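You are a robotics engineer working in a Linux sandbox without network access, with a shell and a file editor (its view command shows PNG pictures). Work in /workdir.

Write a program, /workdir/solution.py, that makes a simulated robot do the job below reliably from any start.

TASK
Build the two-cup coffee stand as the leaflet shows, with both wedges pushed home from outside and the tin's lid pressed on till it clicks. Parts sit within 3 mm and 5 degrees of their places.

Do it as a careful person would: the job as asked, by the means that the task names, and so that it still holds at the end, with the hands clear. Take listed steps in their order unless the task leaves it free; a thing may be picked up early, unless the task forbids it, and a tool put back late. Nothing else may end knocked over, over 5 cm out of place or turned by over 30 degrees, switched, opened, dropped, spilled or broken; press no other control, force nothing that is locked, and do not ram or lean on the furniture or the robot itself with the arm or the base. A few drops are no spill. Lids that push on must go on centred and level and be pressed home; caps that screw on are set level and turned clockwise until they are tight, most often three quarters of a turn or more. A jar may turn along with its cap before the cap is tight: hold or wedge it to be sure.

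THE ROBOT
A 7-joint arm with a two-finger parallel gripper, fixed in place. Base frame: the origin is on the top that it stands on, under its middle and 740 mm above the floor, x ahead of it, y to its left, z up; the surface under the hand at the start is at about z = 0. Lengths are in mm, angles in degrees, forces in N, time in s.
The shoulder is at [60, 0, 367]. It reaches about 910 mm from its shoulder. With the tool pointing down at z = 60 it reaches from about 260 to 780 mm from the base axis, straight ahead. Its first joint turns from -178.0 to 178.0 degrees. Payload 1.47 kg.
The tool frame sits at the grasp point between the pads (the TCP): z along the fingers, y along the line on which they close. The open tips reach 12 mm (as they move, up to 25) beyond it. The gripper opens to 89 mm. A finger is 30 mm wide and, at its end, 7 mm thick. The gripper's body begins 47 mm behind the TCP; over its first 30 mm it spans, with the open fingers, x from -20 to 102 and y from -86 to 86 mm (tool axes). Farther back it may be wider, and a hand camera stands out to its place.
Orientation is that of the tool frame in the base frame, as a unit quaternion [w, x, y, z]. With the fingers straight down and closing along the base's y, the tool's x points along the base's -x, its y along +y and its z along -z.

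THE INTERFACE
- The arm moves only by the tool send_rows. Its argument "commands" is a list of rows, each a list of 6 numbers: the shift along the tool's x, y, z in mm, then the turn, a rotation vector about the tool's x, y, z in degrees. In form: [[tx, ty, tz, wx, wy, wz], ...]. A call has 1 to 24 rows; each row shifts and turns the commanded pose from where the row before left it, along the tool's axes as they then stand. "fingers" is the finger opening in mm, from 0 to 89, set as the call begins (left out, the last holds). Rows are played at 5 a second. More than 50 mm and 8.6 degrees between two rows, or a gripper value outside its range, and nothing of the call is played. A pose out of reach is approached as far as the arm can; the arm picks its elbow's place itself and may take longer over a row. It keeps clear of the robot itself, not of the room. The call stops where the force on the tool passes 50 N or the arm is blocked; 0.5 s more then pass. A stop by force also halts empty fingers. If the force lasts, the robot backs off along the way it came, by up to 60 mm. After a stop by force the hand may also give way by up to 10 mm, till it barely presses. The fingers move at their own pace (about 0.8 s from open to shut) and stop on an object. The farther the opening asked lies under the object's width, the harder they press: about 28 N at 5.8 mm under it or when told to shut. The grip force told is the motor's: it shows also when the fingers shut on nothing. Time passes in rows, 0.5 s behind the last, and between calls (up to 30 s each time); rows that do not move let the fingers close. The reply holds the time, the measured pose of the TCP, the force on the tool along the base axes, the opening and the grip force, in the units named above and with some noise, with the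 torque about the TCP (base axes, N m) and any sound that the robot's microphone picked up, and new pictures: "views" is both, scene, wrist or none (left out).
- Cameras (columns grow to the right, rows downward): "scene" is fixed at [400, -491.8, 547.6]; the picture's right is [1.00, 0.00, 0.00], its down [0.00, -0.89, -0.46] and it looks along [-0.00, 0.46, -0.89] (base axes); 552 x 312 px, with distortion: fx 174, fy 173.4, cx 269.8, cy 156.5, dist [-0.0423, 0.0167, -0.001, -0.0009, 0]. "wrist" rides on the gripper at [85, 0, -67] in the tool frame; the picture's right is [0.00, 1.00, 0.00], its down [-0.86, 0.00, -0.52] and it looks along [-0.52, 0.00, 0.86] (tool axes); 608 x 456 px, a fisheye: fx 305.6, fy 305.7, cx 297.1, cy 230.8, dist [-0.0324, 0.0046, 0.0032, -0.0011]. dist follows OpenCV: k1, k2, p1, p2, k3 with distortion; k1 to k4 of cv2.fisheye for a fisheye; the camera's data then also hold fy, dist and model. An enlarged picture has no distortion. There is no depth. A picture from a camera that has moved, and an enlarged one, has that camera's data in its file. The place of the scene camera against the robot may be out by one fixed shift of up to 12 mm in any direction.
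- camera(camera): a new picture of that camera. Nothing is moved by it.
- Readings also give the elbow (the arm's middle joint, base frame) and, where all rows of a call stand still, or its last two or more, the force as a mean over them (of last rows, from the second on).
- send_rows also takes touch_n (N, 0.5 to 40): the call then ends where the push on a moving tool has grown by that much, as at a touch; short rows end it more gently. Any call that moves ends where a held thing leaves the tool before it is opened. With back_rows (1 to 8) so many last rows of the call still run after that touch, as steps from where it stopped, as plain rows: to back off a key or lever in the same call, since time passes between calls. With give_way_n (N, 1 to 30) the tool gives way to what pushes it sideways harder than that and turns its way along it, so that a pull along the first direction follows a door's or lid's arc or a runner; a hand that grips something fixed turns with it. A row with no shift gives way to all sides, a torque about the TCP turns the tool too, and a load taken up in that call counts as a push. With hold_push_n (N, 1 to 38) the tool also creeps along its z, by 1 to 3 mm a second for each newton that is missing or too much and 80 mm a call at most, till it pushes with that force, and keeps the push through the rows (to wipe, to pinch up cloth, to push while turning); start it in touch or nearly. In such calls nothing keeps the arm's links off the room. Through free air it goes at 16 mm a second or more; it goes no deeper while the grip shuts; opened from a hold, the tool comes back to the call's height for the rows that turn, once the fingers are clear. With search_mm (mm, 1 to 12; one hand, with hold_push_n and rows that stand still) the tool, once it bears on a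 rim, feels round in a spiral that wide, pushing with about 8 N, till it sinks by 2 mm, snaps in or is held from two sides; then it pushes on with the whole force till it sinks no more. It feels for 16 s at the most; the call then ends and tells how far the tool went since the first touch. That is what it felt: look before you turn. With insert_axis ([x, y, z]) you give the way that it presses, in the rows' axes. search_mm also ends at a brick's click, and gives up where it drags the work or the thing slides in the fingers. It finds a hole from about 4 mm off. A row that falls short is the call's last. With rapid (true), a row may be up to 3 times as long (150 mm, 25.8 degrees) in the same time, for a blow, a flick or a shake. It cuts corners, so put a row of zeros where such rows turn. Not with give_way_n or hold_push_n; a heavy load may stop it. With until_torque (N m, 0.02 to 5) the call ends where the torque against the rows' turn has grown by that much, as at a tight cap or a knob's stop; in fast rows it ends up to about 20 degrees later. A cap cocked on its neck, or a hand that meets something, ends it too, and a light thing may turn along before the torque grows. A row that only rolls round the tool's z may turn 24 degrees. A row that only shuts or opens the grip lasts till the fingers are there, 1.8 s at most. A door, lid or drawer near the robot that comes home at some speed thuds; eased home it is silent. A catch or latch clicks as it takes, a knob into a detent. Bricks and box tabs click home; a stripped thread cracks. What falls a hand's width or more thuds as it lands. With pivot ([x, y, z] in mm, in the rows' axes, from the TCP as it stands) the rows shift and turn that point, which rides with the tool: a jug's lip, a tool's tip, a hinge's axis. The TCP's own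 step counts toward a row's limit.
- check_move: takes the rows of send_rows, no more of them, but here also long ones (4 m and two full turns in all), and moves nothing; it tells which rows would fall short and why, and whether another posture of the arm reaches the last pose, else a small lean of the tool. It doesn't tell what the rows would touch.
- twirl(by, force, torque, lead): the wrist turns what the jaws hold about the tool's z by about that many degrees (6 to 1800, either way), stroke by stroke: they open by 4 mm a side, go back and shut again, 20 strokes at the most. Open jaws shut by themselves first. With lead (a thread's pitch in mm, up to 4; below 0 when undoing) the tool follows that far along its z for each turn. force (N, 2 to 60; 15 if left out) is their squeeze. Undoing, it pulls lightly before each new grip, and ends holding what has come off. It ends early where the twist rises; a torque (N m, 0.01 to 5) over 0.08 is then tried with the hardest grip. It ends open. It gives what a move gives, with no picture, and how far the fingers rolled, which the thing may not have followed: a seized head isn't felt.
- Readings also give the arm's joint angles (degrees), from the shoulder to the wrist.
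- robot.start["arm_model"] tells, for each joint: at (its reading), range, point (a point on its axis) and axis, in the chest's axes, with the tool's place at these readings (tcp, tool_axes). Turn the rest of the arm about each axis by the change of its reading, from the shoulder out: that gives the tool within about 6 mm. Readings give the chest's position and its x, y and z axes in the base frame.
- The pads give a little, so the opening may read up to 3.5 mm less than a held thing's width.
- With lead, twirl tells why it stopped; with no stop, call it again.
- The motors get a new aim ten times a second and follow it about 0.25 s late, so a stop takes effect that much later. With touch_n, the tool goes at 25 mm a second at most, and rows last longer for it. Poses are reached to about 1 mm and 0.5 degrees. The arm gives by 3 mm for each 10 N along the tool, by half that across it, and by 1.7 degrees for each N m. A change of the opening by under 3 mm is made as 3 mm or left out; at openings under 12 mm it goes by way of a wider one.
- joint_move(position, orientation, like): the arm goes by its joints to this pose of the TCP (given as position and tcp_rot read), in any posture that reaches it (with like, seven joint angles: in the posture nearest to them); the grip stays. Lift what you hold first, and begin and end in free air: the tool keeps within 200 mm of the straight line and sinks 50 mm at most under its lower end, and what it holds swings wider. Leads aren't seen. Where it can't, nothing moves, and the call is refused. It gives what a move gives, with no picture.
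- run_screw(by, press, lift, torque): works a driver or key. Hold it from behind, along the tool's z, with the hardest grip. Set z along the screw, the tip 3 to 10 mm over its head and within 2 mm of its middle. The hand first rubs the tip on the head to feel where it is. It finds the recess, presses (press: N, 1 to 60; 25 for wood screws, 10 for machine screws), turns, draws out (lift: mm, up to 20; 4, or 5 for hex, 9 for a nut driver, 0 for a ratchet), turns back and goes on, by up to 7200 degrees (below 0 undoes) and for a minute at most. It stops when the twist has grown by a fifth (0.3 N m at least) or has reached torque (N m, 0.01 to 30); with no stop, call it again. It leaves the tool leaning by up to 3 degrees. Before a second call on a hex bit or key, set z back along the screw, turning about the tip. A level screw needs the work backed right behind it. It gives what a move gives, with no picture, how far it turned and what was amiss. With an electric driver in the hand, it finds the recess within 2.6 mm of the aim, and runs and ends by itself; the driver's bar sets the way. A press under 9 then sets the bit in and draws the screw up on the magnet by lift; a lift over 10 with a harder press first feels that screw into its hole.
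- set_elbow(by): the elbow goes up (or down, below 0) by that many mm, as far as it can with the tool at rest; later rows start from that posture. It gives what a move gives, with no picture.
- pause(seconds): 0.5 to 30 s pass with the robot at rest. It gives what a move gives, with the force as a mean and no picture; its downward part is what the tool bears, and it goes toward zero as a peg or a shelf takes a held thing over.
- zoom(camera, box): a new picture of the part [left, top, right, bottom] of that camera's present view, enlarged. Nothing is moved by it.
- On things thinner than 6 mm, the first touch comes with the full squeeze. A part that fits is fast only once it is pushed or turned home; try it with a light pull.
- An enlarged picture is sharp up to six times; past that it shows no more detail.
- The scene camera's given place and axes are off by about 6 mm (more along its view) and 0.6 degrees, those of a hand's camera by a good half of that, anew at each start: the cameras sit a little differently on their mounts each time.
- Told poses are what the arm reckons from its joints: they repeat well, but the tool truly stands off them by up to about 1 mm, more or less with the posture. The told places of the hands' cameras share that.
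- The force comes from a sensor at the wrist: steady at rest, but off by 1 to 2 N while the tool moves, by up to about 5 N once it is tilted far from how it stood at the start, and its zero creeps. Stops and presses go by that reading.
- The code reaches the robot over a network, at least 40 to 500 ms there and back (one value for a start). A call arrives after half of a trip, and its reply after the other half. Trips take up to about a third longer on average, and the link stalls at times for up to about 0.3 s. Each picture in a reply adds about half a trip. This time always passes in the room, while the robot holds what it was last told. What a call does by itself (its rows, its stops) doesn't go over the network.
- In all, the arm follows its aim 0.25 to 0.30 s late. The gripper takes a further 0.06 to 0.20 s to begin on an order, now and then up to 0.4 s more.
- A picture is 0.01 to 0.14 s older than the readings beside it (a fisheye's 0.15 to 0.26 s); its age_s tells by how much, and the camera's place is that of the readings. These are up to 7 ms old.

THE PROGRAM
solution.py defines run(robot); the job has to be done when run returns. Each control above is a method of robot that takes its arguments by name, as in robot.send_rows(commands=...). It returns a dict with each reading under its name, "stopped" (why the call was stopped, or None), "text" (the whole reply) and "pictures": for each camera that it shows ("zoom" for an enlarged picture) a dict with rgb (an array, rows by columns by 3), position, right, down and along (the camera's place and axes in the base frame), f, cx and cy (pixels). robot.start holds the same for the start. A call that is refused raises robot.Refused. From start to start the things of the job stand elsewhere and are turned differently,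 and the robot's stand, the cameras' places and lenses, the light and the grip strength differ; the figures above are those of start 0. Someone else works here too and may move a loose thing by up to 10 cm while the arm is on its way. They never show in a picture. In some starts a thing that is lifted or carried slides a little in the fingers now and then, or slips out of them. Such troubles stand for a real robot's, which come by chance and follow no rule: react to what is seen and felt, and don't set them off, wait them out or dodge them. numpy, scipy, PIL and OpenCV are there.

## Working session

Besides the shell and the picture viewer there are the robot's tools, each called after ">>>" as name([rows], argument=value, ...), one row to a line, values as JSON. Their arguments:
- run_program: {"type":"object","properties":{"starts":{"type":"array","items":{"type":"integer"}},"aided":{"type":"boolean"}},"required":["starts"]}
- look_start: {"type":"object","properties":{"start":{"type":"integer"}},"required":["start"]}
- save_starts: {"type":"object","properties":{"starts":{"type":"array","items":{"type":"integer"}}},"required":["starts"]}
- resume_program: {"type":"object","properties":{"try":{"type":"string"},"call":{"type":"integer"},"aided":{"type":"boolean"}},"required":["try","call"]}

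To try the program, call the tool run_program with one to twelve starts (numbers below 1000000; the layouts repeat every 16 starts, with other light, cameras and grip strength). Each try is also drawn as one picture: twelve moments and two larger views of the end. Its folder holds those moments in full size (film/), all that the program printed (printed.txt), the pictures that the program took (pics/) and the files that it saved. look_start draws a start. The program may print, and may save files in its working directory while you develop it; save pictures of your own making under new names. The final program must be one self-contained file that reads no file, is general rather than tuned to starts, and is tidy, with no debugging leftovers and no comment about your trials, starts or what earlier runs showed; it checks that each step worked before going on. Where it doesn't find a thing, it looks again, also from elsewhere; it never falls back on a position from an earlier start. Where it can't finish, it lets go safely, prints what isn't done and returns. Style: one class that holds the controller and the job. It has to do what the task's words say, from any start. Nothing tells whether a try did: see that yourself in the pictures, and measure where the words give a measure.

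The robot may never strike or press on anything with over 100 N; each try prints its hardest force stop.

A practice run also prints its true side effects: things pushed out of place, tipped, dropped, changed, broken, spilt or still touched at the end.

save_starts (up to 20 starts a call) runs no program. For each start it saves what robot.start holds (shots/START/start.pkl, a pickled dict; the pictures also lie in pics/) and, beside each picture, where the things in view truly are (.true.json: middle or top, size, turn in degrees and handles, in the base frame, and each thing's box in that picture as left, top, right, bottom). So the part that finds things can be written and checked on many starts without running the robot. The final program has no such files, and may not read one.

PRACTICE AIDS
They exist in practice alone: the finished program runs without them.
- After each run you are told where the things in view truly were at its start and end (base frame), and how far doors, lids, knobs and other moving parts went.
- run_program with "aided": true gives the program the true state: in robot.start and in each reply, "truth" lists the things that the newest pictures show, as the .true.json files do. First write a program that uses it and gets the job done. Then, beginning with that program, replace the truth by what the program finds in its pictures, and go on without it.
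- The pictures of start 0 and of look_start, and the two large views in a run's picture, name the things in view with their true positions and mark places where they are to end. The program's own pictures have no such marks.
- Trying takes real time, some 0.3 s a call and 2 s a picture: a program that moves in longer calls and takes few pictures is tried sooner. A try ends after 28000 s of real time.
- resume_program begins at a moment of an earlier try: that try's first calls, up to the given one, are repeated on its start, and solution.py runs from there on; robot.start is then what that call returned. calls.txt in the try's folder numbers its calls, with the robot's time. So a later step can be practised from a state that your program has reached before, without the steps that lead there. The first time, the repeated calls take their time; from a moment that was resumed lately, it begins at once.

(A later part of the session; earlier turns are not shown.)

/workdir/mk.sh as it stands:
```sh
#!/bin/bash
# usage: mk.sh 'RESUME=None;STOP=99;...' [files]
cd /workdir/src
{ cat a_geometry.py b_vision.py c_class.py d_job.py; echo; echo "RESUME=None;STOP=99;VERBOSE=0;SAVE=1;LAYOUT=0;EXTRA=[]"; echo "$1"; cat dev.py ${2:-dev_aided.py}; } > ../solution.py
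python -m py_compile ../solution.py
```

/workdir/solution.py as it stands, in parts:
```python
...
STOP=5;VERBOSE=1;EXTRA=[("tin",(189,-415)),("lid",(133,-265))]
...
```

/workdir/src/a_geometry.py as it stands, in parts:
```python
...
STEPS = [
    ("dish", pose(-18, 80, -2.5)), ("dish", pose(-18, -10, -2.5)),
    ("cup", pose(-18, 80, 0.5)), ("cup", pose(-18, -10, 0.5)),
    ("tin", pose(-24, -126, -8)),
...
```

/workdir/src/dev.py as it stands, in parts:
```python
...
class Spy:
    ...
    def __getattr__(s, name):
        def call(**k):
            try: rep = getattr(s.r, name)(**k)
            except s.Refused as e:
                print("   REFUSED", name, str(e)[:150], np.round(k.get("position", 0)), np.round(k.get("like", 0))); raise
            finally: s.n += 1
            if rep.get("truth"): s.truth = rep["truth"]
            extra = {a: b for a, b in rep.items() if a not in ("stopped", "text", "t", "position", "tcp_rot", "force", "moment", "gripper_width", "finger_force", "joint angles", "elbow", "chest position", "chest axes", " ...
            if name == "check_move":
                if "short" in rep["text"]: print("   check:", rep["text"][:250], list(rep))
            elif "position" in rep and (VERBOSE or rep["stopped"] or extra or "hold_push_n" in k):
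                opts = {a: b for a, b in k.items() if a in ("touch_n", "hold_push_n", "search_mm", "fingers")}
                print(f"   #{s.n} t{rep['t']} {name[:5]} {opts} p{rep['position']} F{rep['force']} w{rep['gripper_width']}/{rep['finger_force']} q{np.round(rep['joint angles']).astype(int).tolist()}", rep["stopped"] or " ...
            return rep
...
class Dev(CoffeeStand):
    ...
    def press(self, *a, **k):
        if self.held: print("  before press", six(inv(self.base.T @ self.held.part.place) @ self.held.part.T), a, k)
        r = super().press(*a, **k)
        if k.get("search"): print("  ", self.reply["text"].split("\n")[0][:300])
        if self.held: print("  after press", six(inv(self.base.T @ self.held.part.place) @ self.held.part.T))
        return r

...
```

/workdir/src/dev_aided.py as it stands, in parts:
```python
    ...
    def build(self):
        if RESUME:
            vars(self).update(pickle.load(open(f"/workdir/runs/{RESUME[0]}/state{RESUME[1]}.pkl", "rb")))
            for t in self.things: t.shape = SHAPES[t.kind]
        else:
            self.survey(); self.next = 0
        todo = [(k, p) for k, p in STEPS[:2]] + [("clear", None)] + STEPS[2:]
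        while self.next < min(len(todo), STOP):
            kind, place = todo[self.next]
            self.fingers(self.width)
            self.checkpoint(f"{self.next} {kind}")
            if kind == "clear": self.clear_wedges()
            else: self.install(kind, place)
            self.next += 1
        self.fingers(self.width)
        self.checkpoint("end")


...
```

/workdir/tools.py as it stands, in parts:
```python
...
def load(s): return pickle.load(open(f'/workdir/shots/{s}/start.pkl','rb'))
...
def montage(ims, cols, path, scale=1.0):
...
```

>>> run_program(starts=[0], aided=true)

```text
start 0: the program ran to its end; ended at 284 s after 197 calls; force stops 0; side effects: none; picture: runs/011_start0/film.png
truly, at the start (base frame, mm): drip dish middle [319.0, -499.0, 8.0], turned -92.0 degrees; enamel cup middle [89.0, -437.0, 29.0], turned -98.0 degrees; stand upright middle [440.0, 195.0, 116.0], turned -90.0 degrees; locking wedge middle [166.0, -117.0, 12.0], turned -71.0 degrees; brass collar middle [174.0, -677.0, 11.0], turned -53.0 degrees; flannel coffee sock middle [433.0, -542.0, 72.0], turned -90.0 degrees; drip dish middle [320.0, -595.0, 8.0], turned -90.0 degrees; enamel cup middle [221.0, -531.0, 29.0], turned -107.0 degrees; stand upright middle [440.0, 130.0, 116.0], turned -90.0 degrees; locking wedge middle [204.0, -253.0, 12.0], turned 97.0 degrees; brass collar middle [359.0, -718.0, 11.0], turned -63.0 degrees; flannel coffee sock middle [433.0, -628.0, 72.0], turned -90.0 degrees; name rail middle [375.0, 95.0, 36.0], turned -90.0 degrees; stand top board middle [226.0, 75.0, 7.0], turned -103.0 degrees; painted crest middle [445.0, 55.0, 42.0], turned -90.0 degrees; wooden coffee scoop middle [448.0, -17.0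, 62.0], turned -90.0 degrees
truly, at the end (base frame, mm): drip dish middle [298.0, -170.0, 32.0], turned 30.0 degrees; enamel cup middle [287.0, -171.0, 57.0], turned -90.0 degrees; stand upright middle [440.0, 195.0, 116.0], turned -90.0 degrees; locking wedge middle [328.0, -507.0, 12.0], turned -41.0 degrees; brass collar middle [174.0, -677.0, 11.0], turned -53.0 degrees; flannel coffee sock middle [433.0, -542.0, 72.0], turned -90.0 degrees; drip dish middle [298.0, -261.0, 32.0], turned -91.0 degrees; enamel cup middle [286.0, -262.0, 57.0], turned -90.0 degrees; stand upright middle [440.0, 130.0, 116.0], turned -90.0 degrees; locking wedge middle [119.0, -550.0, 12.0], turned 97.0 degrees; brass collar middle [359.0, -718.0, 11.0], turned -63.0 degrees; flannel coffee sock middle [433.0, -628.0, 72.0], turned -90.0 degrees; name rail middle [375.0, 95.0, 36.0], turned -90.0 degrees; stand top board middle [226.0, 75.0, 7.0], turned -103.0 degrees; painted crest middle [445.0, 55.0, 42.0], turned -90.0 degrees; wooden coffee scoop middle [448.0, -17.0, 62.0], turned -90.0 degrees

   #181 t263.4 joint {} p[296.7, -260.7, 212.7] F[-0.2, -0.2, -0.7] w56.0/27.3 q[-47, -12, 0, 150, 0, 42, 132]  
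   #182 t264.7 send_ {} p[296.2, -260.5, 139.2] F[-0.4, -0.2, -0.7] w56.0/27.4 q[-47, 1, -1, 153, 0, 26, 132]  
 v46 held cup ok 0.85 at [ 298.54 -260.55   86.59    0.03   -1.97    0.04] d [-0.87  0.04  0.07 -0.06 -0.01  2.2 ] (0.2s)
   #184 t267.3 send_ {'touch_n': 4} p[297.0, -260.6, 108.0] F[-0.4, -0.3, -0.7] w56.0/27.1 q[-46, 8, -1, 152, -3, 22, 136]  
 v47 dish ok 0.98 at [ 296.83 -261.09   24.45   -0.08    0.05    0.01] d [-0.95  0.68 -0.    0.   -0.   -0.  ] (0.0s)
 v48 held cup ok 0.85 at [ 296.99 -260.51   55.11   -0.09    0.7     0.18] d [ 0.09  0.22 -0.02 -0.02  0.01 -0.84] (0.2s)
   #187 t269.1 send_ {'touch_n': 4} p[296.0, -260.6, 103.4] F[-0.3, -0.1, -0.4] w56.0/27.5 q[-46, 8, -1, 152, -2, 20, 135]  
   #188 t270.2 send_ {'touch_n': 4} p[296.0, -261.0, 99.5] F[-0.5, 0.1, -0.5] w56.0/27.9 q[-46, 9, -1, 152, -2, 20, 135]  
   #189 t271.3 send_ {'touch_n': 4} p[296.2, -261.3, 96.7] F[-0.2, 0.0, -0.8] w56.0/27.5 q[-46, 10, -1, 152, -2, 19, 135]  
   #190 t274.0 send_ {'touch_n': 5} p[296.6, -262.0, 81.0] F[-0.1, 0.1, 0.1] w56.0/27.3 q[-46, 13, -2, 152, -2, 16, 135] stopped in row 10: the force on the tool changed by as much as was asked; the commanded pose now lies on the row's line, as far along as the tool got {'stopped in row 10': "the force on the tool changed by as much as was asked; the commanded pose now lies on the row's line, as far along as the tool got"}
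  before press [-0.12 -0.85 -0.19  0.05  0.13  0.18] (5,) {}
   #191 t276.3 send_ {'hold_push_n': 5} p[296.6, -261.9, 80.6] F[-1.3, -0.3, 4.3] w56.0/28.0 q[-46, 13, -2, 152, -2, 15, 135]  
  after press [-0.02 -0.96 -0.59 -0.06  0.02 -0.05]
   #192 t278.0 send_ {'fingers': 63.0} p[296.5, -261.7, 80.6] F[-0.1, 0.1, 0.0] w63.3/0.1 q[-46, 13, -2, 152, -2, 16, 135]  
   #193 t279.5 send_ {} p[296.4, -261.4, 103.3] F[0.0, 0.0, 0.0] w63.3/0.1 q[-46, 8, -2, 152, -2, 20, 134]  
   #194 t280.8 send_ {'fingers': 72.0} p[296.5, -261.4, 103.2] F[-0.1, 0.0, -0.1] w72.0/0.1 q[-46, 8, -2, 152, -2, 20, 134]  
   #195 t282.2 send_ {} p[297.5, -260.9, 158.2] F[0.0, -0.1, 0.0] w72.0/0.0 q[-45, -2, -2, 152, -2, 31, 134]  
 v49 cup ok 0.85 at [ 296.54 -261.17   27.36    0.03   -0.08    0.43] d [-0.29 -0.08 -0.09  0.43 -0.08  0.06] (0.1s)
   #197 t283.6 send_ {'fingers': 72.0} p[297.5, -260.9, 158.0] F[-0.1, -0.3, -0.1] w72.0/0.1 q[-45, -2, -2, 152, -2, 31, 134]  
== end: call 197 t 283.6 cpu 9
```

```bash
cd /workdir && grep -v '^   #' runs/011_start0/printed.txt | cut -c1-170; grep -A12 'v19 ' runs/011_start0/printed.txt | cut -c1-150 | head -14; cat > sheet.py <<'E'
import sys,glob,cv2
from tools import montage
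d=glob.glob(f'runs/{int(sys.argv[1]):03d}_*')[0]; fs=[]
for a in sys.argv[2].split(','):
    if a[0].isdigit():
        lo,hi=(a.split('-')+[a])[:2]
        for n in range(int(lo),int(hi)+1): fs+=sorted(glob.glob(f'{d}/f{n:03d}*.jpg'))
    else: fs+=sorted(glob.glob(f'{d}/f*{a}.jpg'))
montage([cv2.imread(f)[...,::-1] for f in fs],int(sys.argv[3]) if len(sys.argv)>3 else 4,'tmp/a.png',float(sys.argv[4]) if len(sys.argv)>4 else 0.7)
E
python sheet.py 11 20-25,32-37,44-49 6 0.52
```

```text
 cal [ -2.26  -1.57 -10.64  -0.56  -0.18  -0.03] [ 314.66 -250.39   27.8    -0.05   -0.     -0.  ] 0.94
['brass collar', 'brass collar', 'coffee tin lid', 'drip dish', 'drip dish', 'enamel cup', 'enamel cup', 'flannel coffee sock', 'flannel coffee sock', 'locking wedge', 'l
['robot', 'base', 'dish', 'cup', 'upright', 'wedge', 'collar', 'sock', 'dish', 'cup', 'upright', 'wedge', 'collar', 'sock', 'rail', 'board', 'crest', 'scoop', 'tin', 'lid
== 0 dish: call 31 t 38.9 cpu 3
 grip dish #22 lean 0 yaw -32 spin 120 room 10.1
 v20 dish ok 0.92 at [ 318.37 -499.1     0.     -2.15   -0.     -0.  ] d [-0.62 -0.12  0.   -0.   -0.   -0.15] (0.1s)
 v21 dish ok 0.88 at [ 318.4  -499.12    0.     -2.15   -0.     -0.  ] d [ 0.03 -0.03  0.   -0.   -0.    0.  ] (0.0s)
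 v22 held dish ok 0.94 at [ 296.54 -170.27   73.41  119.76   -0.61   -0.4 ] d [ 0.08  0.09  0.02 -0.02  0.    0.79] (0.1s)
 v23 base ok 0.93 at [ 315.06 -250.56   27.8    -0.02   -0.     -0.  ] d [ 0.4  -0.18 -0.    0.    0.    0.02] (0.0s)
 v24 held dish ok 0.94 at [ 296.88 -171.08   43.29  119.76    0.19    0.16] d [ 0.43 -0.38  0.08 -0.01 -0.   -0.4 ] (0.1s)
  before press [  0.68  -0.32  -1.11 119.79   0.19   0.16] (5,) {}
  after press [  1.16  -0.22  -1.21 119.79   0.27   0.02]
 v25 dish ok 1.00 at [ 297.35 -170.29   24.6   119.96   -0.02    0.05] d [ 0.11 -0.35 -0.71  0.05 -0.02 -0.02] (0.1s)
== 1 dish: call 60 t 81.5 cpu 5
 grip dish #7 lean 0 yaw 105 spin 0 room 10.3
 v26 dish ok 0.96 at [ 319.83 -595.73    0.     -0.16    0.      0.  ] d [-0.17 -0.73  0.    0.    0.   -0.16] (0.1s)
 v27 dish ok 0.77 at [ 319.69 -595.72    0.     -0.16    0.      0.  ] d [-0.14  0.01  0.    0.    0.    0.  ] (0.0s)
 v28 held dish ok 0.92 at [ 297.01 -261.72   73.22   -0.15    0.11    0.3 ] d [ 0.61 -0.51  0.06 -0.03 -0.    0.32] (0.1s)
 v29 base ok 0.86 at [ 315.24 -251.07   27.8    -0.03   -0.     -0.  ] d [ 0.18 -0.51 -0.   -0.    0.   -0.  ] (0.0s)
 v30 held dish ok 0.93 at [ 297.03 -261.06   42.39   -0.15   -0.24   -0.17] d [ 0.06  0.13  0.06  0.03 -0.   -0.11] (0.1s)
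  before press [ 0.58 -0.82 -0.91 -0.12 -0.22 -0.01] (5,) {}
  after press [ 0.91 -1.03 -1.01 -0.12 -0.05 -0.03]
 v31 dish ok 1.00 at [ 297.77 -261.77   24.45   -0.08    0.05    0.01] d [ 0.53 -0.71 -0.86  0.01  0.05 -0.05] (0.1s)
== 2 clear: call 90 t 125.0 cpu 6
 grip wedge #24 lean 30 yaw -161 spin None room 6.4
 v32 wedge ok 0.91 at [ 162.8  -107.29   -0.    -70.75    0.      0.  ] d [-0.13  0.13 -0.    0.    0.    0.25] (0.1s)
 v33 wedge ok 0.88 at [ 162.77 -107.18   -0.    -70.71    0.      0.  ] d [-0.11  0.01 -0.    0.    0.    0.04] (0.0s)
 spot [ 320.   -500.      0.    -40.71    0.      0.  ] 0.1
 v34 held wedge ok 0.98 at [ 347.31 -468.85   73.4   -40.71   -0.21    0.64] d [-0.74  1.16 -0.02 -0.06 -0.02 -0.86] (0.1s)
 grip wedge #0 lean 0 yaw -173 spin None room 21.5
 v35 wedge ok 0.91 at [ 205.82 -262.55   -0.     96.96    0.      0.  ] d [ 0.4  -0.65 -0.    0.    0.   -0.04] (0.1s)
 v36 wedge ok 0.87 at [ 205.66 -262.27   -0.     96.82    0.      0.  ] d [ 0.3   0.13 -0.   -0.    0.   -0.15] (0.0s)
 spot [ 120.   -560.      0.     96.82    0.      0.  ] 0.1
 v37 held wedge ok 0.83 at [ 118.77 -560.15   84.89   96.78    0.02    1.31] d [-0.12  0.32  0.03 -0.01  0.03  1.31] (0.1s)
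== 3 cup: call 137 t 198.5 cpu 7
 grip cup #0 lean 0 yaw -8 spin 0 room 25.0
 v38 cup ok 0.86 at [  99.38 -438.8     0.     -9.01   -0.      0.  ] d [ 0.03 -0.34  0.    0.   -0.   -1.01] (0.1s)
 v39 cup ok 0.77 at [  99.65 -439.25    0.     -8.47   -0.      0.  ] d [ 0.34 -0.4   0.    0.   -0.    0.54] (0.0s)
 v40 held cup ok 0.87 at [ 298.12 -170.27   86.17    0.29   -1.01    0.11] d [-0.48  0.54  0.07 -0.02 -0.05  1.  ] (0.2s)
 v41 dish ok 0.97 at [ 297.01 -169.98   24.6   119.96   -0.02    0.05] d [ 0.44  0.14 -0.    0.    0.    0.  ] (0.0s)
 v42 held cup ok 0.84 at [ 297.71 -170.97   55.92   -0.18   -0.12    0.08] d [ 0.13 -0.26  0.08  0.03  0.01  0.25] (0.2s)
  before press [ 0.12  0.49 -0.29 -0.15 -0.12  0.08] (5,) {}
  after press [ 0.84  0.08 -0.58 -0.15 -0.46 -0.03]
 v43 cup ok 0.87 at [ 296.18 -170.49   28.02   -0.37    0.41    0.17] d [-0.82 -0.5   0.42  0.17  0.41 -0.35] (0.1s)
== 4 cup: call 167 t 242.3 cpu 8
 grip cup #0 lean 0 yaw -17 spin 0 room 25.0
 v44 cup ok 0.83 at [ 230.65 -534.22    0.    -17.49   -0.      0.  ] d [-0.33 -0.26  0.    0.   -0.   -0.49] (0.1s)
 v45 cup ok 0.84 at [ 230.55 -534.39    0.    -17.11   -0.      0.  ] d [-0.04 -0.2   0.   -0.   -0.    0.38] (0.0s)
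 v46 held cup ok 0.85 at [ 298.54 -260.55   86.59    0.03   -1.97    0.04] d [-0.87  0.04  0.07 -0.06 -0.01  2.2 ] (0.2s)
 v47 dish ok 0.98 at [ 296.83 -261.09   24.45   -0.08    0.05    0.01] d [-0.95  0.68 -0.    0.   -0.   -0.  ] (0.0s)
 v48 held cup ok 0.85 at [ 296.99 -260.51   55.11   -0.09    0.7     0.18] d [ 0.09  0.22 -0.02 -0.02  0.01 -0.84] (0.2s)
  before press [-0.12 -0.85 -0.19  0.05  0.13  0.18] (5,) {}
  after press [-0.02 -0.96 -0.59 -0.06  0.02 -0.05]
 v49 cup ok 0.85 at [ 296.54 -261.17   27.36    0.03   -0.08    0.43] d [-0.29 -0.08 -0.09  0.43 -0.08  0.06] (0.1s)
== end: call 197 t 283.6 cpu 9
```

View /workdir/tmp/a.png

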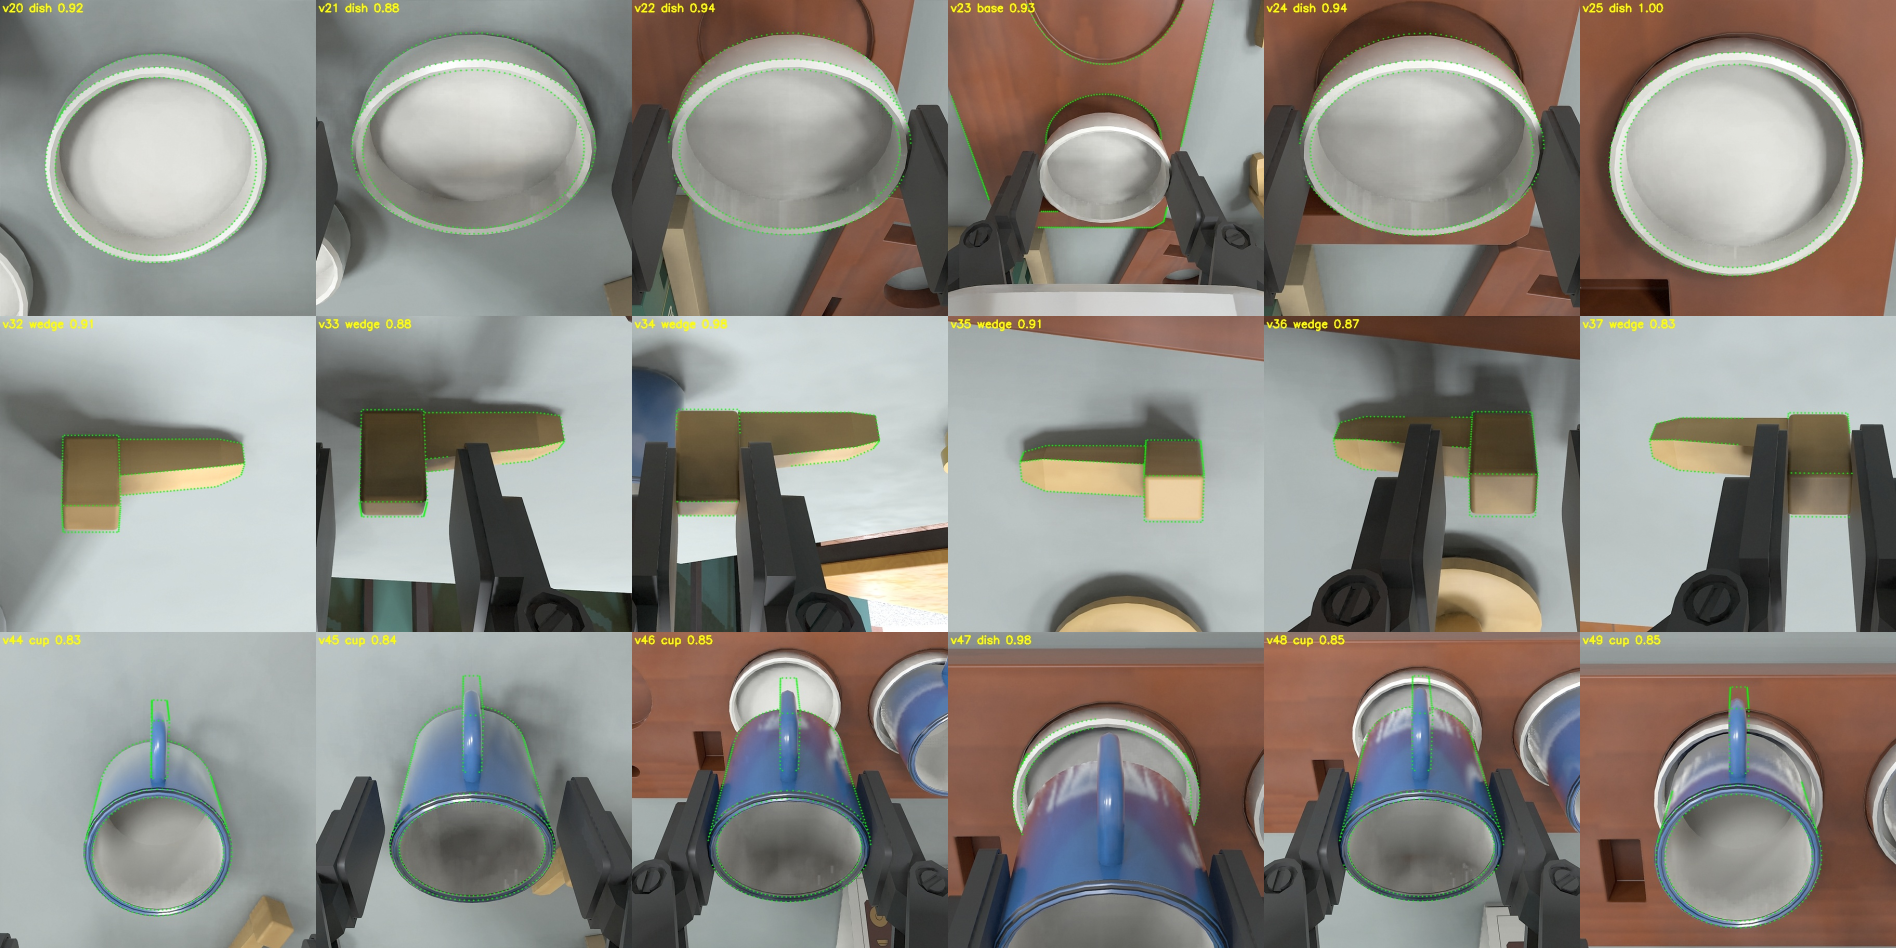

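```bash
cd /workdir && sed -i 's/pose(-18, 80, -2.5)/pose(-18, 80, -3.3)/; s/pose(-18, -10, -2.5)/pose(-18, -10, -3.3)/; s/pose(-18, 80, 0.5)/pose(-18, 80, -0.2)/; s/pose(-18, -10, 0.5)/pose(-18, -10, -0.2)/' src/a_geometry.py && python - <<'E'
s=open('/workdir/src/dev.py').read()
s=s.replace('''rep["stopped"] or "", extra or "")''','''(rep["stopped"] or "")[:75], {a: b for a, b in extra.items() if not a.startswith("stopped")} or "")''')
s=s.replace('''if k.get("search"): print("  ", self.reply["text"].split("\\n")[0][:300])''','')
open('/workdir/src/dev.py','w').write(s)
E
tail -3 runs/011_start0/calls.txt; ./mk.sh 'STOP=12;RESUME=("011_start0",197)'
```

```text
195 282.2 s send_rows
196 282.3 s zoom
197 283.6 s send_rows
```

>>> resume_program(try="011_start0", call=197)

```text
start 0: the program crashed; ended at 284 s after 0 calls; force stops 0; side effects: none; picture: runs/012_start0/film.png
truly, at the start (base frame, mm): drip dish middle [319.0, -499.0, 8.0], turned -92.0 degrees; enamel cup middle [89.0, -437.0, 29.0], turned -98.0 degrees; stand upright middle [440.0, 195.0, 116.0], turned -90.0 degrees; locking wedge middle [166.0, -117.0, 12.0], turned -71.0 degrees; brass collar middle [174.0, -677.0, 11.0], turned -53.0 degrees; flannel coffee sock middle [433.0, -542.0, 72.0], turned -90.0 degrees; drip dish middle [320.0, -595.0, 8.0], turned -90.0 degrees; enamel cup middle [221.0, -531.0, 29.0], turned -107.0 degrees; stand upright middle [440.0, 130.0, 116.0], turned -90.0 degrees; locking wedge middle [204.0, -253.0, 12.0], turned 97.0 degrees; brass collar middle [359.0, -718.0, 11.0], turned -63.0 degrees; flannel coffee sock middle [433.0, -628.0, 72.0], turned -90.0 degrees; name rail middle [375.0, 95.0, 36.0], turned -90.0 degrees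; stand top board middle [226.0, 75.0, 7.0], turned -103.0 degrees; painted crest middle [445.0, 55.0, 42.0], turned -90.0 degrees; wooden coffee scoop middle [448.0, -17.0, 62.0], turned -90.0 degrees
truly, at the end (base frame, mm): drip dish middle [298.0, -170.0, 32.0], turned 30.0 degrees; enamel cup middle [287.0, -171.0, 57.0], turned -90.0 degrees; stand upright middle [440.0, 195.0, 116.0], turned -90.0 degrees; locking wedge middle [328.0, -507.0, 12.0], turned -41.0 degrees; brass collar middle [174.0, -677.0, 11.0], turned -53.0 degrees; flannel coffee sock middle [433.0, -542.0, 72.0], turned -90.0 degrees; drip dish middle [298.0, -261.0, 32.0], turned -91.0 degrees; enamel cup middle [286.0, -262.0, 57.0], turned -90.0 degrees; stand upright middle [440.0, 130.0, 116.0], turned -90.0 degrees; locking wedge middle [119.0, -550.0, 12.0], turned 97.0 degrees; brass collar middle [359.0, -718.0, 11.0], turned -63.0 degrees; flannel coffee sock middle [433.0, -628.0, 72.0], turned -90.0 degrees; name rail middle [375.0, 95.0, 36.0], turned -90.0 degrees; stand top board middle [226.0, 75.0, 7.0], turned -103.0 degrees; painted crest middle [445.0, 55.0, 42.0], turned -90.0 degrees; wooden coffee scoop middle [448.0, -17.0, 62.0], turned -90.0 degrees
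Traceback (most recent call last):
  File "solution.py", line 1131, in run
    d = Dev(Spy(robot)); d.fisheye = d.fisheye if not RESUME else pickle.load(open("/workdir/shots/0/start.pkl", "rb"))["pictures"]["wrist"]
  File "solution.py", line 414, in __init__
    self.fisheye = robot.start["pictures"]["wrist"]
                   ~~~~~~~~~~~~~~~~~~~~~~~^^^^^^^^^
KeyError: 'wrist'
```

```bash
cd /workdir && python - <<'E'
s=open('/workdir/src/dev_aided.py').read()
s=s.replace('''vars(self).update(pickle.load(open(f"/workdir/runs/{RESUME[0]}/state{RESUME[1]}.pkl", "rb")))''','''vars(self).update(pickle.loads(STATE))''')
s=s.replace('''    d = Dev(Spy(robot)); d.fisheye = d.fisheye if not RESUME else pickle.load(open("/workdir/shots/0/start.pkl", "rb"))["pictures"]["wrist"]
''','''    spy = Spy(robot)
    if RESUME:
        spy.start = dict(robot.start, pictures={"wrist": dict(LENS, rgb=np.zeros((456, 608, 3), np.uint8))})
    d = Dev(spy)
''')
open('/workdir/src/dev_aided.py','w').write(s)
E
cat > mk.sh <<'E'
#!/bin/bash
# usage: mk.sh 'RESUME=None;STOP=99;...' [files]
cd /workdir/src
{ cat a_geometry.py b_vision.py c_class.py d_job.py; echo; echo "RESUME=None;STOP=99;VERBOSE=0;SAVE=1;LAYOUT=0;EXTRA=[]"; echo "$1"
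python - "$1" <<'P'
import sys,pickle,numpy as np
RESUME=None; exec(sys.argv[1])
if RESUME:
    print('STATE =',open(f'/workdir/runs/{RESUME[0]}/state{RESUME[1]}.pkl','rb').read())
    w=pickle.load(open('/workdir/shots/0/start.pkl','rb'))['pictures']['wrist']
    print('LENS =',{k:np.array(v).tolist() for k,v in w.items() if k!='rgb'})
P
cat dev.py ${2:-dev_aided.py}; } > ../solution.py
python -m py_compile ../solution.py
E
./mk.sh 'STOP=12;RESUME=("011_start0",197)'
```

```text
(no output)
```

>>> resume_program(try="011_start0", call=197)

```text
start 0: the program ran to its end; ended at 382 s after 58 calls; force stops 0; side effects: none; picture: runs/013_start0/film.png
truly, at the start (base frame, mm): drip dish middle [319.0, -499.0, 8.0], turned -92.0 degrees; enamel cup middle [89.0, -437.0, 29.0], turned -98.0 degrees; stand upright middle [440.0, 195.0, 116.0], turned -90.0 degrees; locking wedge middle [166.0, -117.0, 12.0], turned -71.0 degrees; brass collar middle [174.0, -677.0, 11.0], turned -53.0 degrees; flannel coffee sock middle [433.0, -542.0, 72.0], turned -90.0 degrees; drip dish middle [320.0, -595.0, 8.0], turned -90.0 degrees; enamel cup middle [221.0, -531.0, 29.0], turned -107.0 degrees; stand upright middle [440.0, 130.0, 116.0], turned -90.0 degrees; locking wedge middle [204.0, -253.0, 12.0], turned 97.0 degrees; brass collar middle [359.0, -718.0, 11.0], turned -63.0 degrees; flannel coffee sock middle [433.0, -628.0, 72.0], turned -90.0 degrees; name rail middle [375.0, 95.0, 36.0], turned -90.0 degrees; stand top board middle [226.0, 75.0, 7.0], turned -103.0 degrees; painted crest middle [445.0, 55.0, 42.0], turned -90.0 degrees; wooden coffee scoop middle [448.0, -17.0, 62.0], turned -90.0 degrees
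truly, at the end (base frame, mm): drip dish middle [298.0, -170.0, 32.0], turned 30.0 degrees; enamel cup middle [287.0, -171.0, 57.0], turned -90.0 degrees; stand upright middle [440.0, 195.0, 116.0], turned -90.0 degrees; locking wedge middle [328.0, -507.0, 12.0], turned -41.0 degrees; flannel coffee sock middle [433.0, -542.0, 72.0], turned -90.0 degrees; drip dish middle [298.0, -261.0, 32.0], turned -91.0 degrees; enamel cup middle [286.0, -262.0, 57.0], turned -90.0 degrees; stand upright middle [440.0, 130.0, 116.0], turned -90.0 degrees; locking wedge middle [119.0, -550.0, 12.0], turned 97.0 degrees; flannel coffee sock middle [433.0, -628.0, 72.0], turned -90.0 degrees; name rail middle [375.0, 95.0, 36.0], turned -90.0 degrees; stand top board middle [226.0, 75.0, 7.0], turned -103.0 degrees; painted crest middle [445.0, 55.0, 42.0], turned -90.0 degrees; wooden coffee scoop middle [358.0, -376.0, 66.0], turned -91.0 degrees; small coffee tin middle [291.0, -377.0, 51.0], turned -60.0 degrees; coffee tin lid middle [133.0, -265.0, 14.0], turned -94.0 degrees
)
   #221 t315.6 send_ {'touch_n': 5} p[290.8, -376.3, 75.2] F[0.1, -0.2, 0.0] w52.1/27.7 q[-58, 24, 0, 135, -1, 20, 48] stopped in row 9: the force on the tool changed by as much as was asked; th 
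  before press [ 0.06  0.42  0.13 30.02 -0.03 -0.05] (8,) {}
   #222 t317.9 send_ {'hold_push_n': 8} p[291.1, -377.4, 75.2] F[-2.9, 1.0, 8.3] w52.1/28.0 q[-58, 24, -1, 135, -1, 20, 48]  
  after press [ 0.34 -0.83  0.13 29.86  0.07 -0.18]
 v55 tin ok 0.98 at [ 290.59 -377.02   20.31   30.09    0.18    0.42] d [-0.31 -0.18  0.51  0.42  0.18  0.11] (0.1s)
== 6 scoop: call 228 t 325.4 cpu 2
 grip scoop #0 lean 0 yaw 90 spin 0 room 25.0
 v56 scoop ok 1.00 at [445.25 -17.35   5.    -0.17  -0.    -0.  ] d [ 0.35 -0.35 -0.   -0.   -0.   -0.17] (0.1s)
 v57 scoop ok 1.00 at [444.82 -17.87   5.    -0.13  -0.     0.  ] d [-0.43 -0.52 -0.    0.    0.    0.03] (0.0s)
 v58 held scoop ok 0.99 at [ 355.97 -376.08   74.77   -0.14   -0.19    1.37] d [ 1.42 -1.76  0.56  0.19 -0.    1.37] (0.1s)
 v59 base ok 0.92 at [ 315.07 -250.85   27.8    -0.02   -0.      0.  ] d [ 0.24 -0.14  0.    0.    0.   -0.  ] (0.0s)
 v60 held scoop ok 0.99 at [ 355.4  -376.98   42.21    0.01   -0.17   -0.2 ] d [-0.06  0.28  0.14 -0.11  0.02 -0.04] (0.1s)
   #251 t360.4 send_ {'touch_n': 5} p[357.4, -374.3, 118.5] F[0.0, 0.0, 0.6] w16.7/27.5 q[-49, 22, -2, 128, 0, 29, 39] stopped in row 14: the force on the tool changed by as much as was asked; t 
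  before press [ 0.28  0.38  2.81  0.03 -0.17 -0.2 ] (8,) {'search': 3}
   #252 t377.7 send_ {'hold_push_n': 8, 'search_mm': 3} p[356.7, -373.2, 116.9] F[0.0, -3.4, 7.8] w16.7/28.0 q[-46, 22, -5, 129, 0, 28, 40]  {'the tool went since the first touch': [-0.8, 1.7, -1.4]}
  after press [-0.14  0.31  1.23 -1.26 -0.35 -0.85]
Traceback (most recent call last):
  File "solution.py", line 1137, in run
    try: d.build()
         ~~~~~~~^^
  File "solution.py", line 1126, in build
    else: self.install(kind, place)
          ~~~~~~~~~~~~^^^^^^^^^^^^^
  File "solution.py", line 970, in install
    (self.put_wedge if kind == "wedge" else self.put)(part, grip)
    ~~~~~~~~~~~~~~~~~~~~~~~~~~~~~~~~~~~~~~~~~~~~~~~~~^^^^^^^^^^^^
  File "solution.py", line 922, in put
    self.release()
    ~~~~~~~~~~~~^^
  File "solution.py", line 861, in release
    self.go(self.aim @ pose(z=-25), pace=12)
    ~~~~~~~^^^^^^^^^^^^^^^^^^^^^^^^^^^^^^^^^
  File "solution.py", line 522, in go
    raise RuntimeError(f"a move ended early: {reason}")
RuntimeError: a move ended early: out of reach
```

```bash
cd /workdir; head -14 runs/013_start0/printed.txt | cut -c1-170; tail -5 runs/013_start0/calls.txt; ls runs/013_start0/film; python sheet.py 13 50-61 6 0.52
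```

```text
== 5 tin: call 198 t 284.7 cpu 0
 grip tin #3 lean 0 yaw 56 spin 30 room 21.4
 v50 tin ok 0.96 at [ 188.19 -415.65    0.     11.23   -0.      0.  ] d [-0.92 -0.48  0.    0.   -0.    0.23] (0.1s)
 v51 tin ok 0.90 at [ 188.27 -415.34    0.     11.26   -0.      0.  ] d [ 0.14  0.28  0.    0.   -0.    0.03] (0.0s)
 v52 held tin ok 0.99 at [ 291.61 -375.62   72.76   29.99   -0.47    0.66] d [-0.32 -0.26  0.01 -0.01 -0.    0.56] (0.2s)
 v53 base ok 0.98 at [ 314.83 -250.72   27.8    -0.02   -0.     -0.  ] d [-0.42  0.35  0.    0.    0.    0.01] (0.0s)
 v54 held tin ok 0.99 at [ 291.08 -376.67   41.93   30.     -0.22    0.2 ] d [ 0.04  0.12 -0.03 -0.   -0.    0.05] (0.1s)
   #221 t315.6 send_ {'touch_n': 5} p[290.8, -376.3, 75.2] F[0.1, -0.2, 0.0] w52.1/27.7 q[-58, 24, 0, 135, -1, 20, 48] stopped in row 9: the force on the tool changed by 
  before press [ 0.06  0.42  0.13 30.02 -0.03 -0.05] (8,) {}
   #222 t317.9 send_ {'hold_push_n': 8} p[291.1, -377.4, 75.2] F[-2.9, 1.0, 8.3] w52.1/28.0 q[-58, 24, -1, 135, -1, 20, 48]  
  after press [ 0.34 -0.83  0.13 29.86  0.07 -0.18]
 v55 tin ok 0.98 at [ 290.59 -377.02   20.31   30.09    0.18    0.42] d [-0.31 -0.18  0.51  0.42  0.18  0.11] (0.1s)
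== 6 scoop: call 228 t 325.4 cpu 2
 grip scoop #0 lean 0 yaw 90 spin 0 room 25.0
251 360.4 s send_rows
252 377.7 s send_rows
253 379.4 s send_rows
254 380.9 s send_rows
255 382.0 s send_rows
00_282s.png
01_297s.png
02_297s.png
03_313s.png
04_313s.png
05_331s.png
06_331s.png
07_350s.png
08_350s.png
09_378s.png
10_378s.png
11_382s.png
```

View /workdir/tmp/a.png

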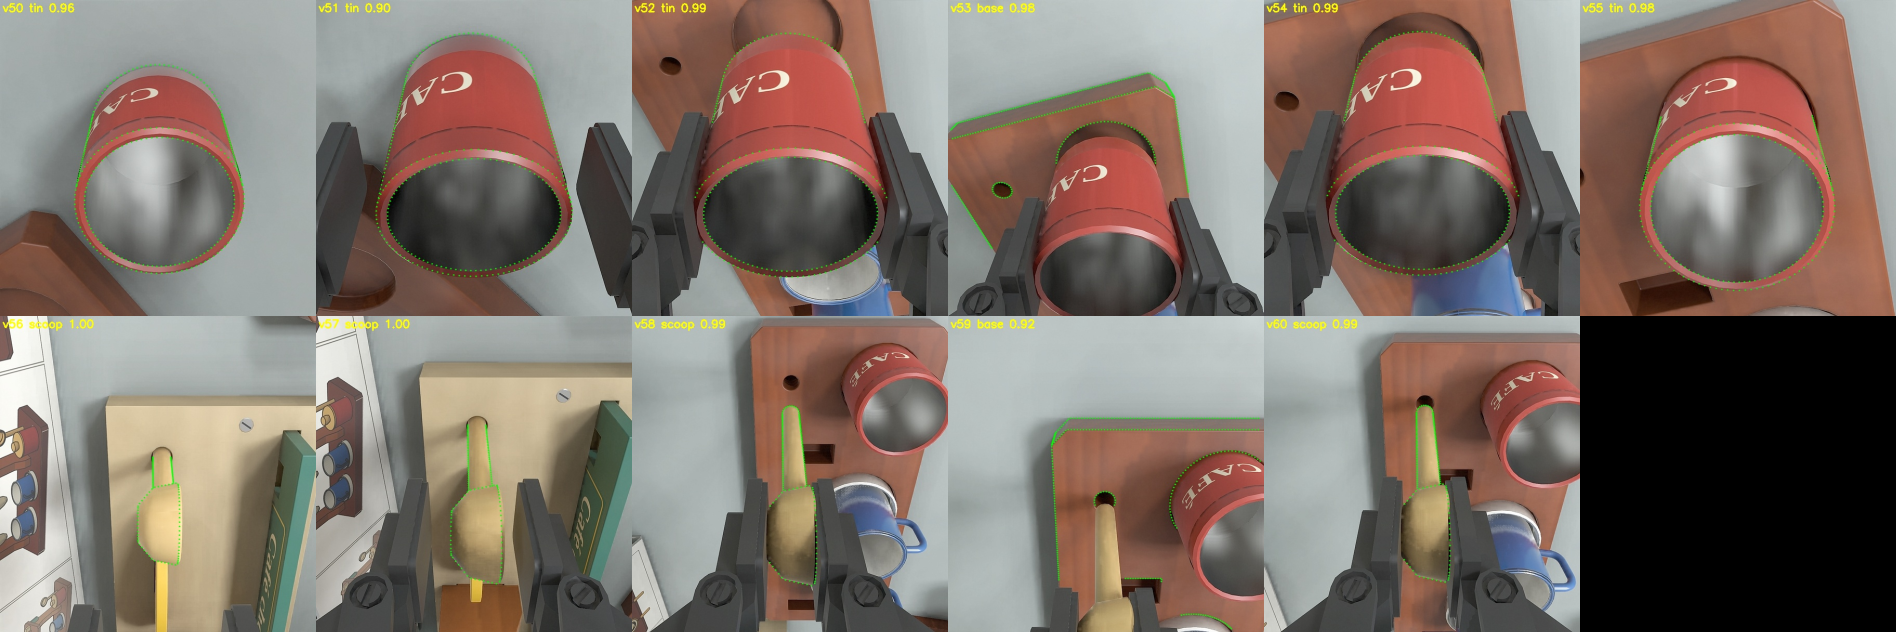

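View /workdir/runs/013_start0/film.png

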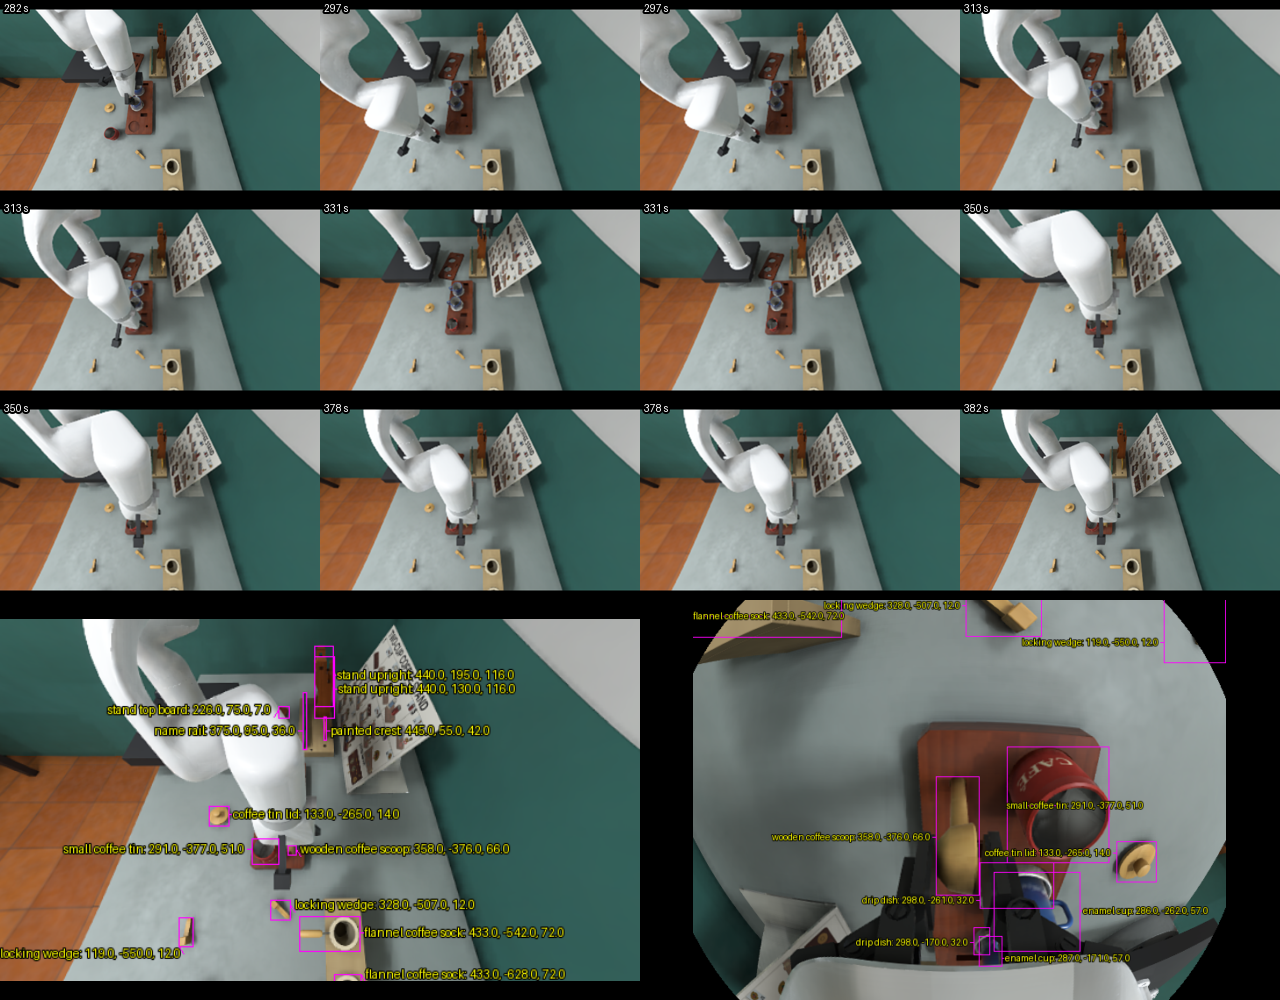

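```bash
cd /workdir && cat > solution.py <<'E'
def run(robot):
    print(robot.start['text'][:900])
    for k in (dict(commands=[[0.]*6]*8,hold_push_n=8,search_mm=3,insert_axis=[0,0,1]),dict(commands=[[0.]*6]*2,fingers=23.),dict(commands=[[0,0,-8,0,0,0]]*3+[[0.]*6]),dict(commands=[[0.]*6]*3)):
        r=robot.send_rows(**k); print(k.keys(), r['text'][:700].replace('\n',' | '))
E
tail -5 runs/013_start0/calls.txt | head -1
```

```text
251 360.4 s send_rows
```

>>> resume_program(try="013_start0", call=251)

```text
start 0: the program ran to its end; ended at 382 s after 4 calls; force stops 0; side effects: cf scoop is still touched; picture: runs/014_start0/film.png
truly, at the start (base frame, mm): drip dish middle [319.0, -499.0, 8.0], turned -92.0 degrees; enamel cup middle [89.0, -437.0, 29.0], turned -98.0 degrees; stand upright middle [440.0, 195.0, 116.0], turned -90.0 degrees; locking wedge middle [166.0, -117.0, 12.0], turned -71.0 degrees; brass collar middle [174.0, -677.0, 11.0], turned -53.0 degrees; flannel coffee sock middle [433.0, -542.0, 72.0], turned -90.0 degrees; drip dish middle [320.0, -595.0, 8.0], turned -90.0 degrees; enamel cup middle [221.0, -531.0, 29.0], turned -107.0 degrees; stand upright middle [440.0, 130.0, 116.0], turned -90.0 degrees; locking wedge middle [204.0, -253.0, 12.0], turned 97.0 degrees; brass collar middle [359.0, -718.0, 11.0], turned -63.0 degrees; flannel coffee sock middle [433.0, -628.0, 72.0], turned -90.0 degrees; name rail middle [375.0, 95.0, 36.0], turned -90.0 degrees; stand top board middle [226.0, 75.0, 7.0], turned -103.0 degrees; painted crest middle [445.0, 55.0, 42.0], turned -90.0 degrees; wooden coffee scoop middle [448.0, -17.0, 62.0], turned -90.0 degrees
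truly, at the end (base frame, mm): drip dish middle [298.0, -170.0, 32.0], turned 30.0 degrees; enamel cup middle [287.0, -171.0, 57.0], turned -90.0 degrees; stand upright middle [440.0, 195.0, 116.0], turned -90.0 degrees; locking wedge middle [328.0, -507.0, 12.0], turned -41.0 degrees; flannel coffee sock middle [433.0, -542.0, 72.0], turned -90.0 degrees; drip dish middle [298.0, -261.0, 32.0], turned -91.0 degrees; enamel cup middle [286.0, -262.0, 57.0], turned -90.0 degrees; stand upright middle [440.0, 130.0, 116.0], turned -90.0 degrees; locking wedge middle [119.0, -550.0, 12.0], turned 97.0 degrees; flannel coffee sock middle [433.0, -628.0, 72.0], turned -90.0 degrees; name rail middle [375.0, 95.0, 36.0], turned -90.0 degrees; stand top board middle [226.0, 75.0, 7.0], turned -103.0 degrees; painted crest middle [445.0, 55.0, 42.0], turned -90.0 degrees; wooden coffee scoop middle [357.0, -376.0, 66.0], turned -90.0 degrees; small coffee tin middle [291.0, -377.0, 51.0], turned -60.0 degrees; coffee tin lid middle [133.0, -265.0, 14.0], turned -94.0 degrees

finger_force: 27.7
joint angles: [-48.7, 21.7, -2.5, 127.9, -0.5, 29.4, 39.3]
elbow: [162.0, -120.0, 620.0]
joints allow a turn about the tool's z of: [180.0, -260.0]
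chest position: [-0.1, -0.1, 367.0]
chest axes: [[1.0, 0.0, 0.0], [0.0, 1.0, 0.0], [0.0, 0.0, 1.0]]
stopped in row 14: the force on the tool changed by as much as was asked; the commanded pose now lies on the row's line, as far along as the tool got
dict_keys(['commands', 'hold_push_n', 'search_mm', 'insert_axis']) t: 377.7 | position: [356.1, -376.4, 116.8] | tcp_rot: [-0.008, -0.701, 0.713, -0.013] | force: [1.7, -0.1, 5.7] | mean force: [-0.9, 0.26, 7.74] | moment: [0.0, -0.12, 0.0] | gripper_width: 16.7 | finger_force: 28.2 | joint angles: [-47.6, 21.9, -3.8, 128.1, 1.3, 28.5, 38.7] | elbow: [163.9, -119.0, 618.9] | joints allow a turn about the tool's z of: [180.0, -260.0] | the tool went since the first touch: [-1.6, -1.1, -1.4] | chest position: [-0.1, -0.1, 367.0] | chest axes: [[1.0, 0.0, 0.0001], [0.0, 1.0, -0.0001], [-0.0001, 0.0001, 1.0]]
dict_keys(['commands', 'fingers']) t: 379.4 | position: [355.9, -376.3, 116.7] | tcp_rot: [-0.008, -0.701, 0.713, -0.013] | force: [0.1, 0.0, 0.0] | mean force: [0.16, 0.01, 0.0] | moment: [0.01, 0.02, 0.0] | gripper_width: 22.8 | finger_force: 0.0 | joint angles: [-47.5, 21.9, -3.9, 128.2, 1.3, 28.5, 38.7] | elbow: [163.9, -119.0, 618.9] | joints allow a turn about the tool's z of: [180.0, -250.0] | chest position: [-0.1, -0.1, 367.0] | chest axes: [[1.0, 0.0, 0.0], [0.0, 1.0, 0.0], [0.0, 0.0, 1.0]]
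dict_keys(['commands']) t: 380.9 | position: [353.5, -373.9, 136.8] | tcp_rot: [-0.008, -0.707, 0.707, -0.007] | force: [0.0, -0.2, 0.0] | moment: [0.03, 0.0, 0.0] | gripper_width: 22.8 | finger_force: 0.0 | joint angles: [-47.4, 18.8, -4.2, 128.3, 0.9, 32.1, 38.0] | elbow: [155.2, -109.0, 628.1] | joints allow a turn about the tool's z of: [180.0, -250.0] | chest position: [-0.1, -0.1, 367.0] | chest axes: [[1.0, 0.0, 0.0], [0.0, 1.0, 0.0], [0.0, 0.0, 1.0]]
dict_keys(['commands']) t: 382.2 | position: [353.5, -373.8, 136.5] | tcp_rot: [-0.008, -0.707, 0.707, -0.007] | force: [0.1, -0.2, -0.1] | mean force: [0.06, -0.09, -0.03] | moment: [0.03, 0.02, 0.0] | gripper_width: 22.8 | finger_force: 0.0 | joint angles: [-47.4, 18.8, -4.2, 128.3, 0.9, 32.1, 38.0] | elbow: [155.0, -109.1, 626.8] | joints allow a turn about the tool's z of: [180.0, -250.0] | chest position: [-0.1, -0.1, 367.0] | chest axes: [[1.0, 0.0, 0.0], [0.0, 1.0, 0.0], [0.0, 0.0, 1.0]]
```

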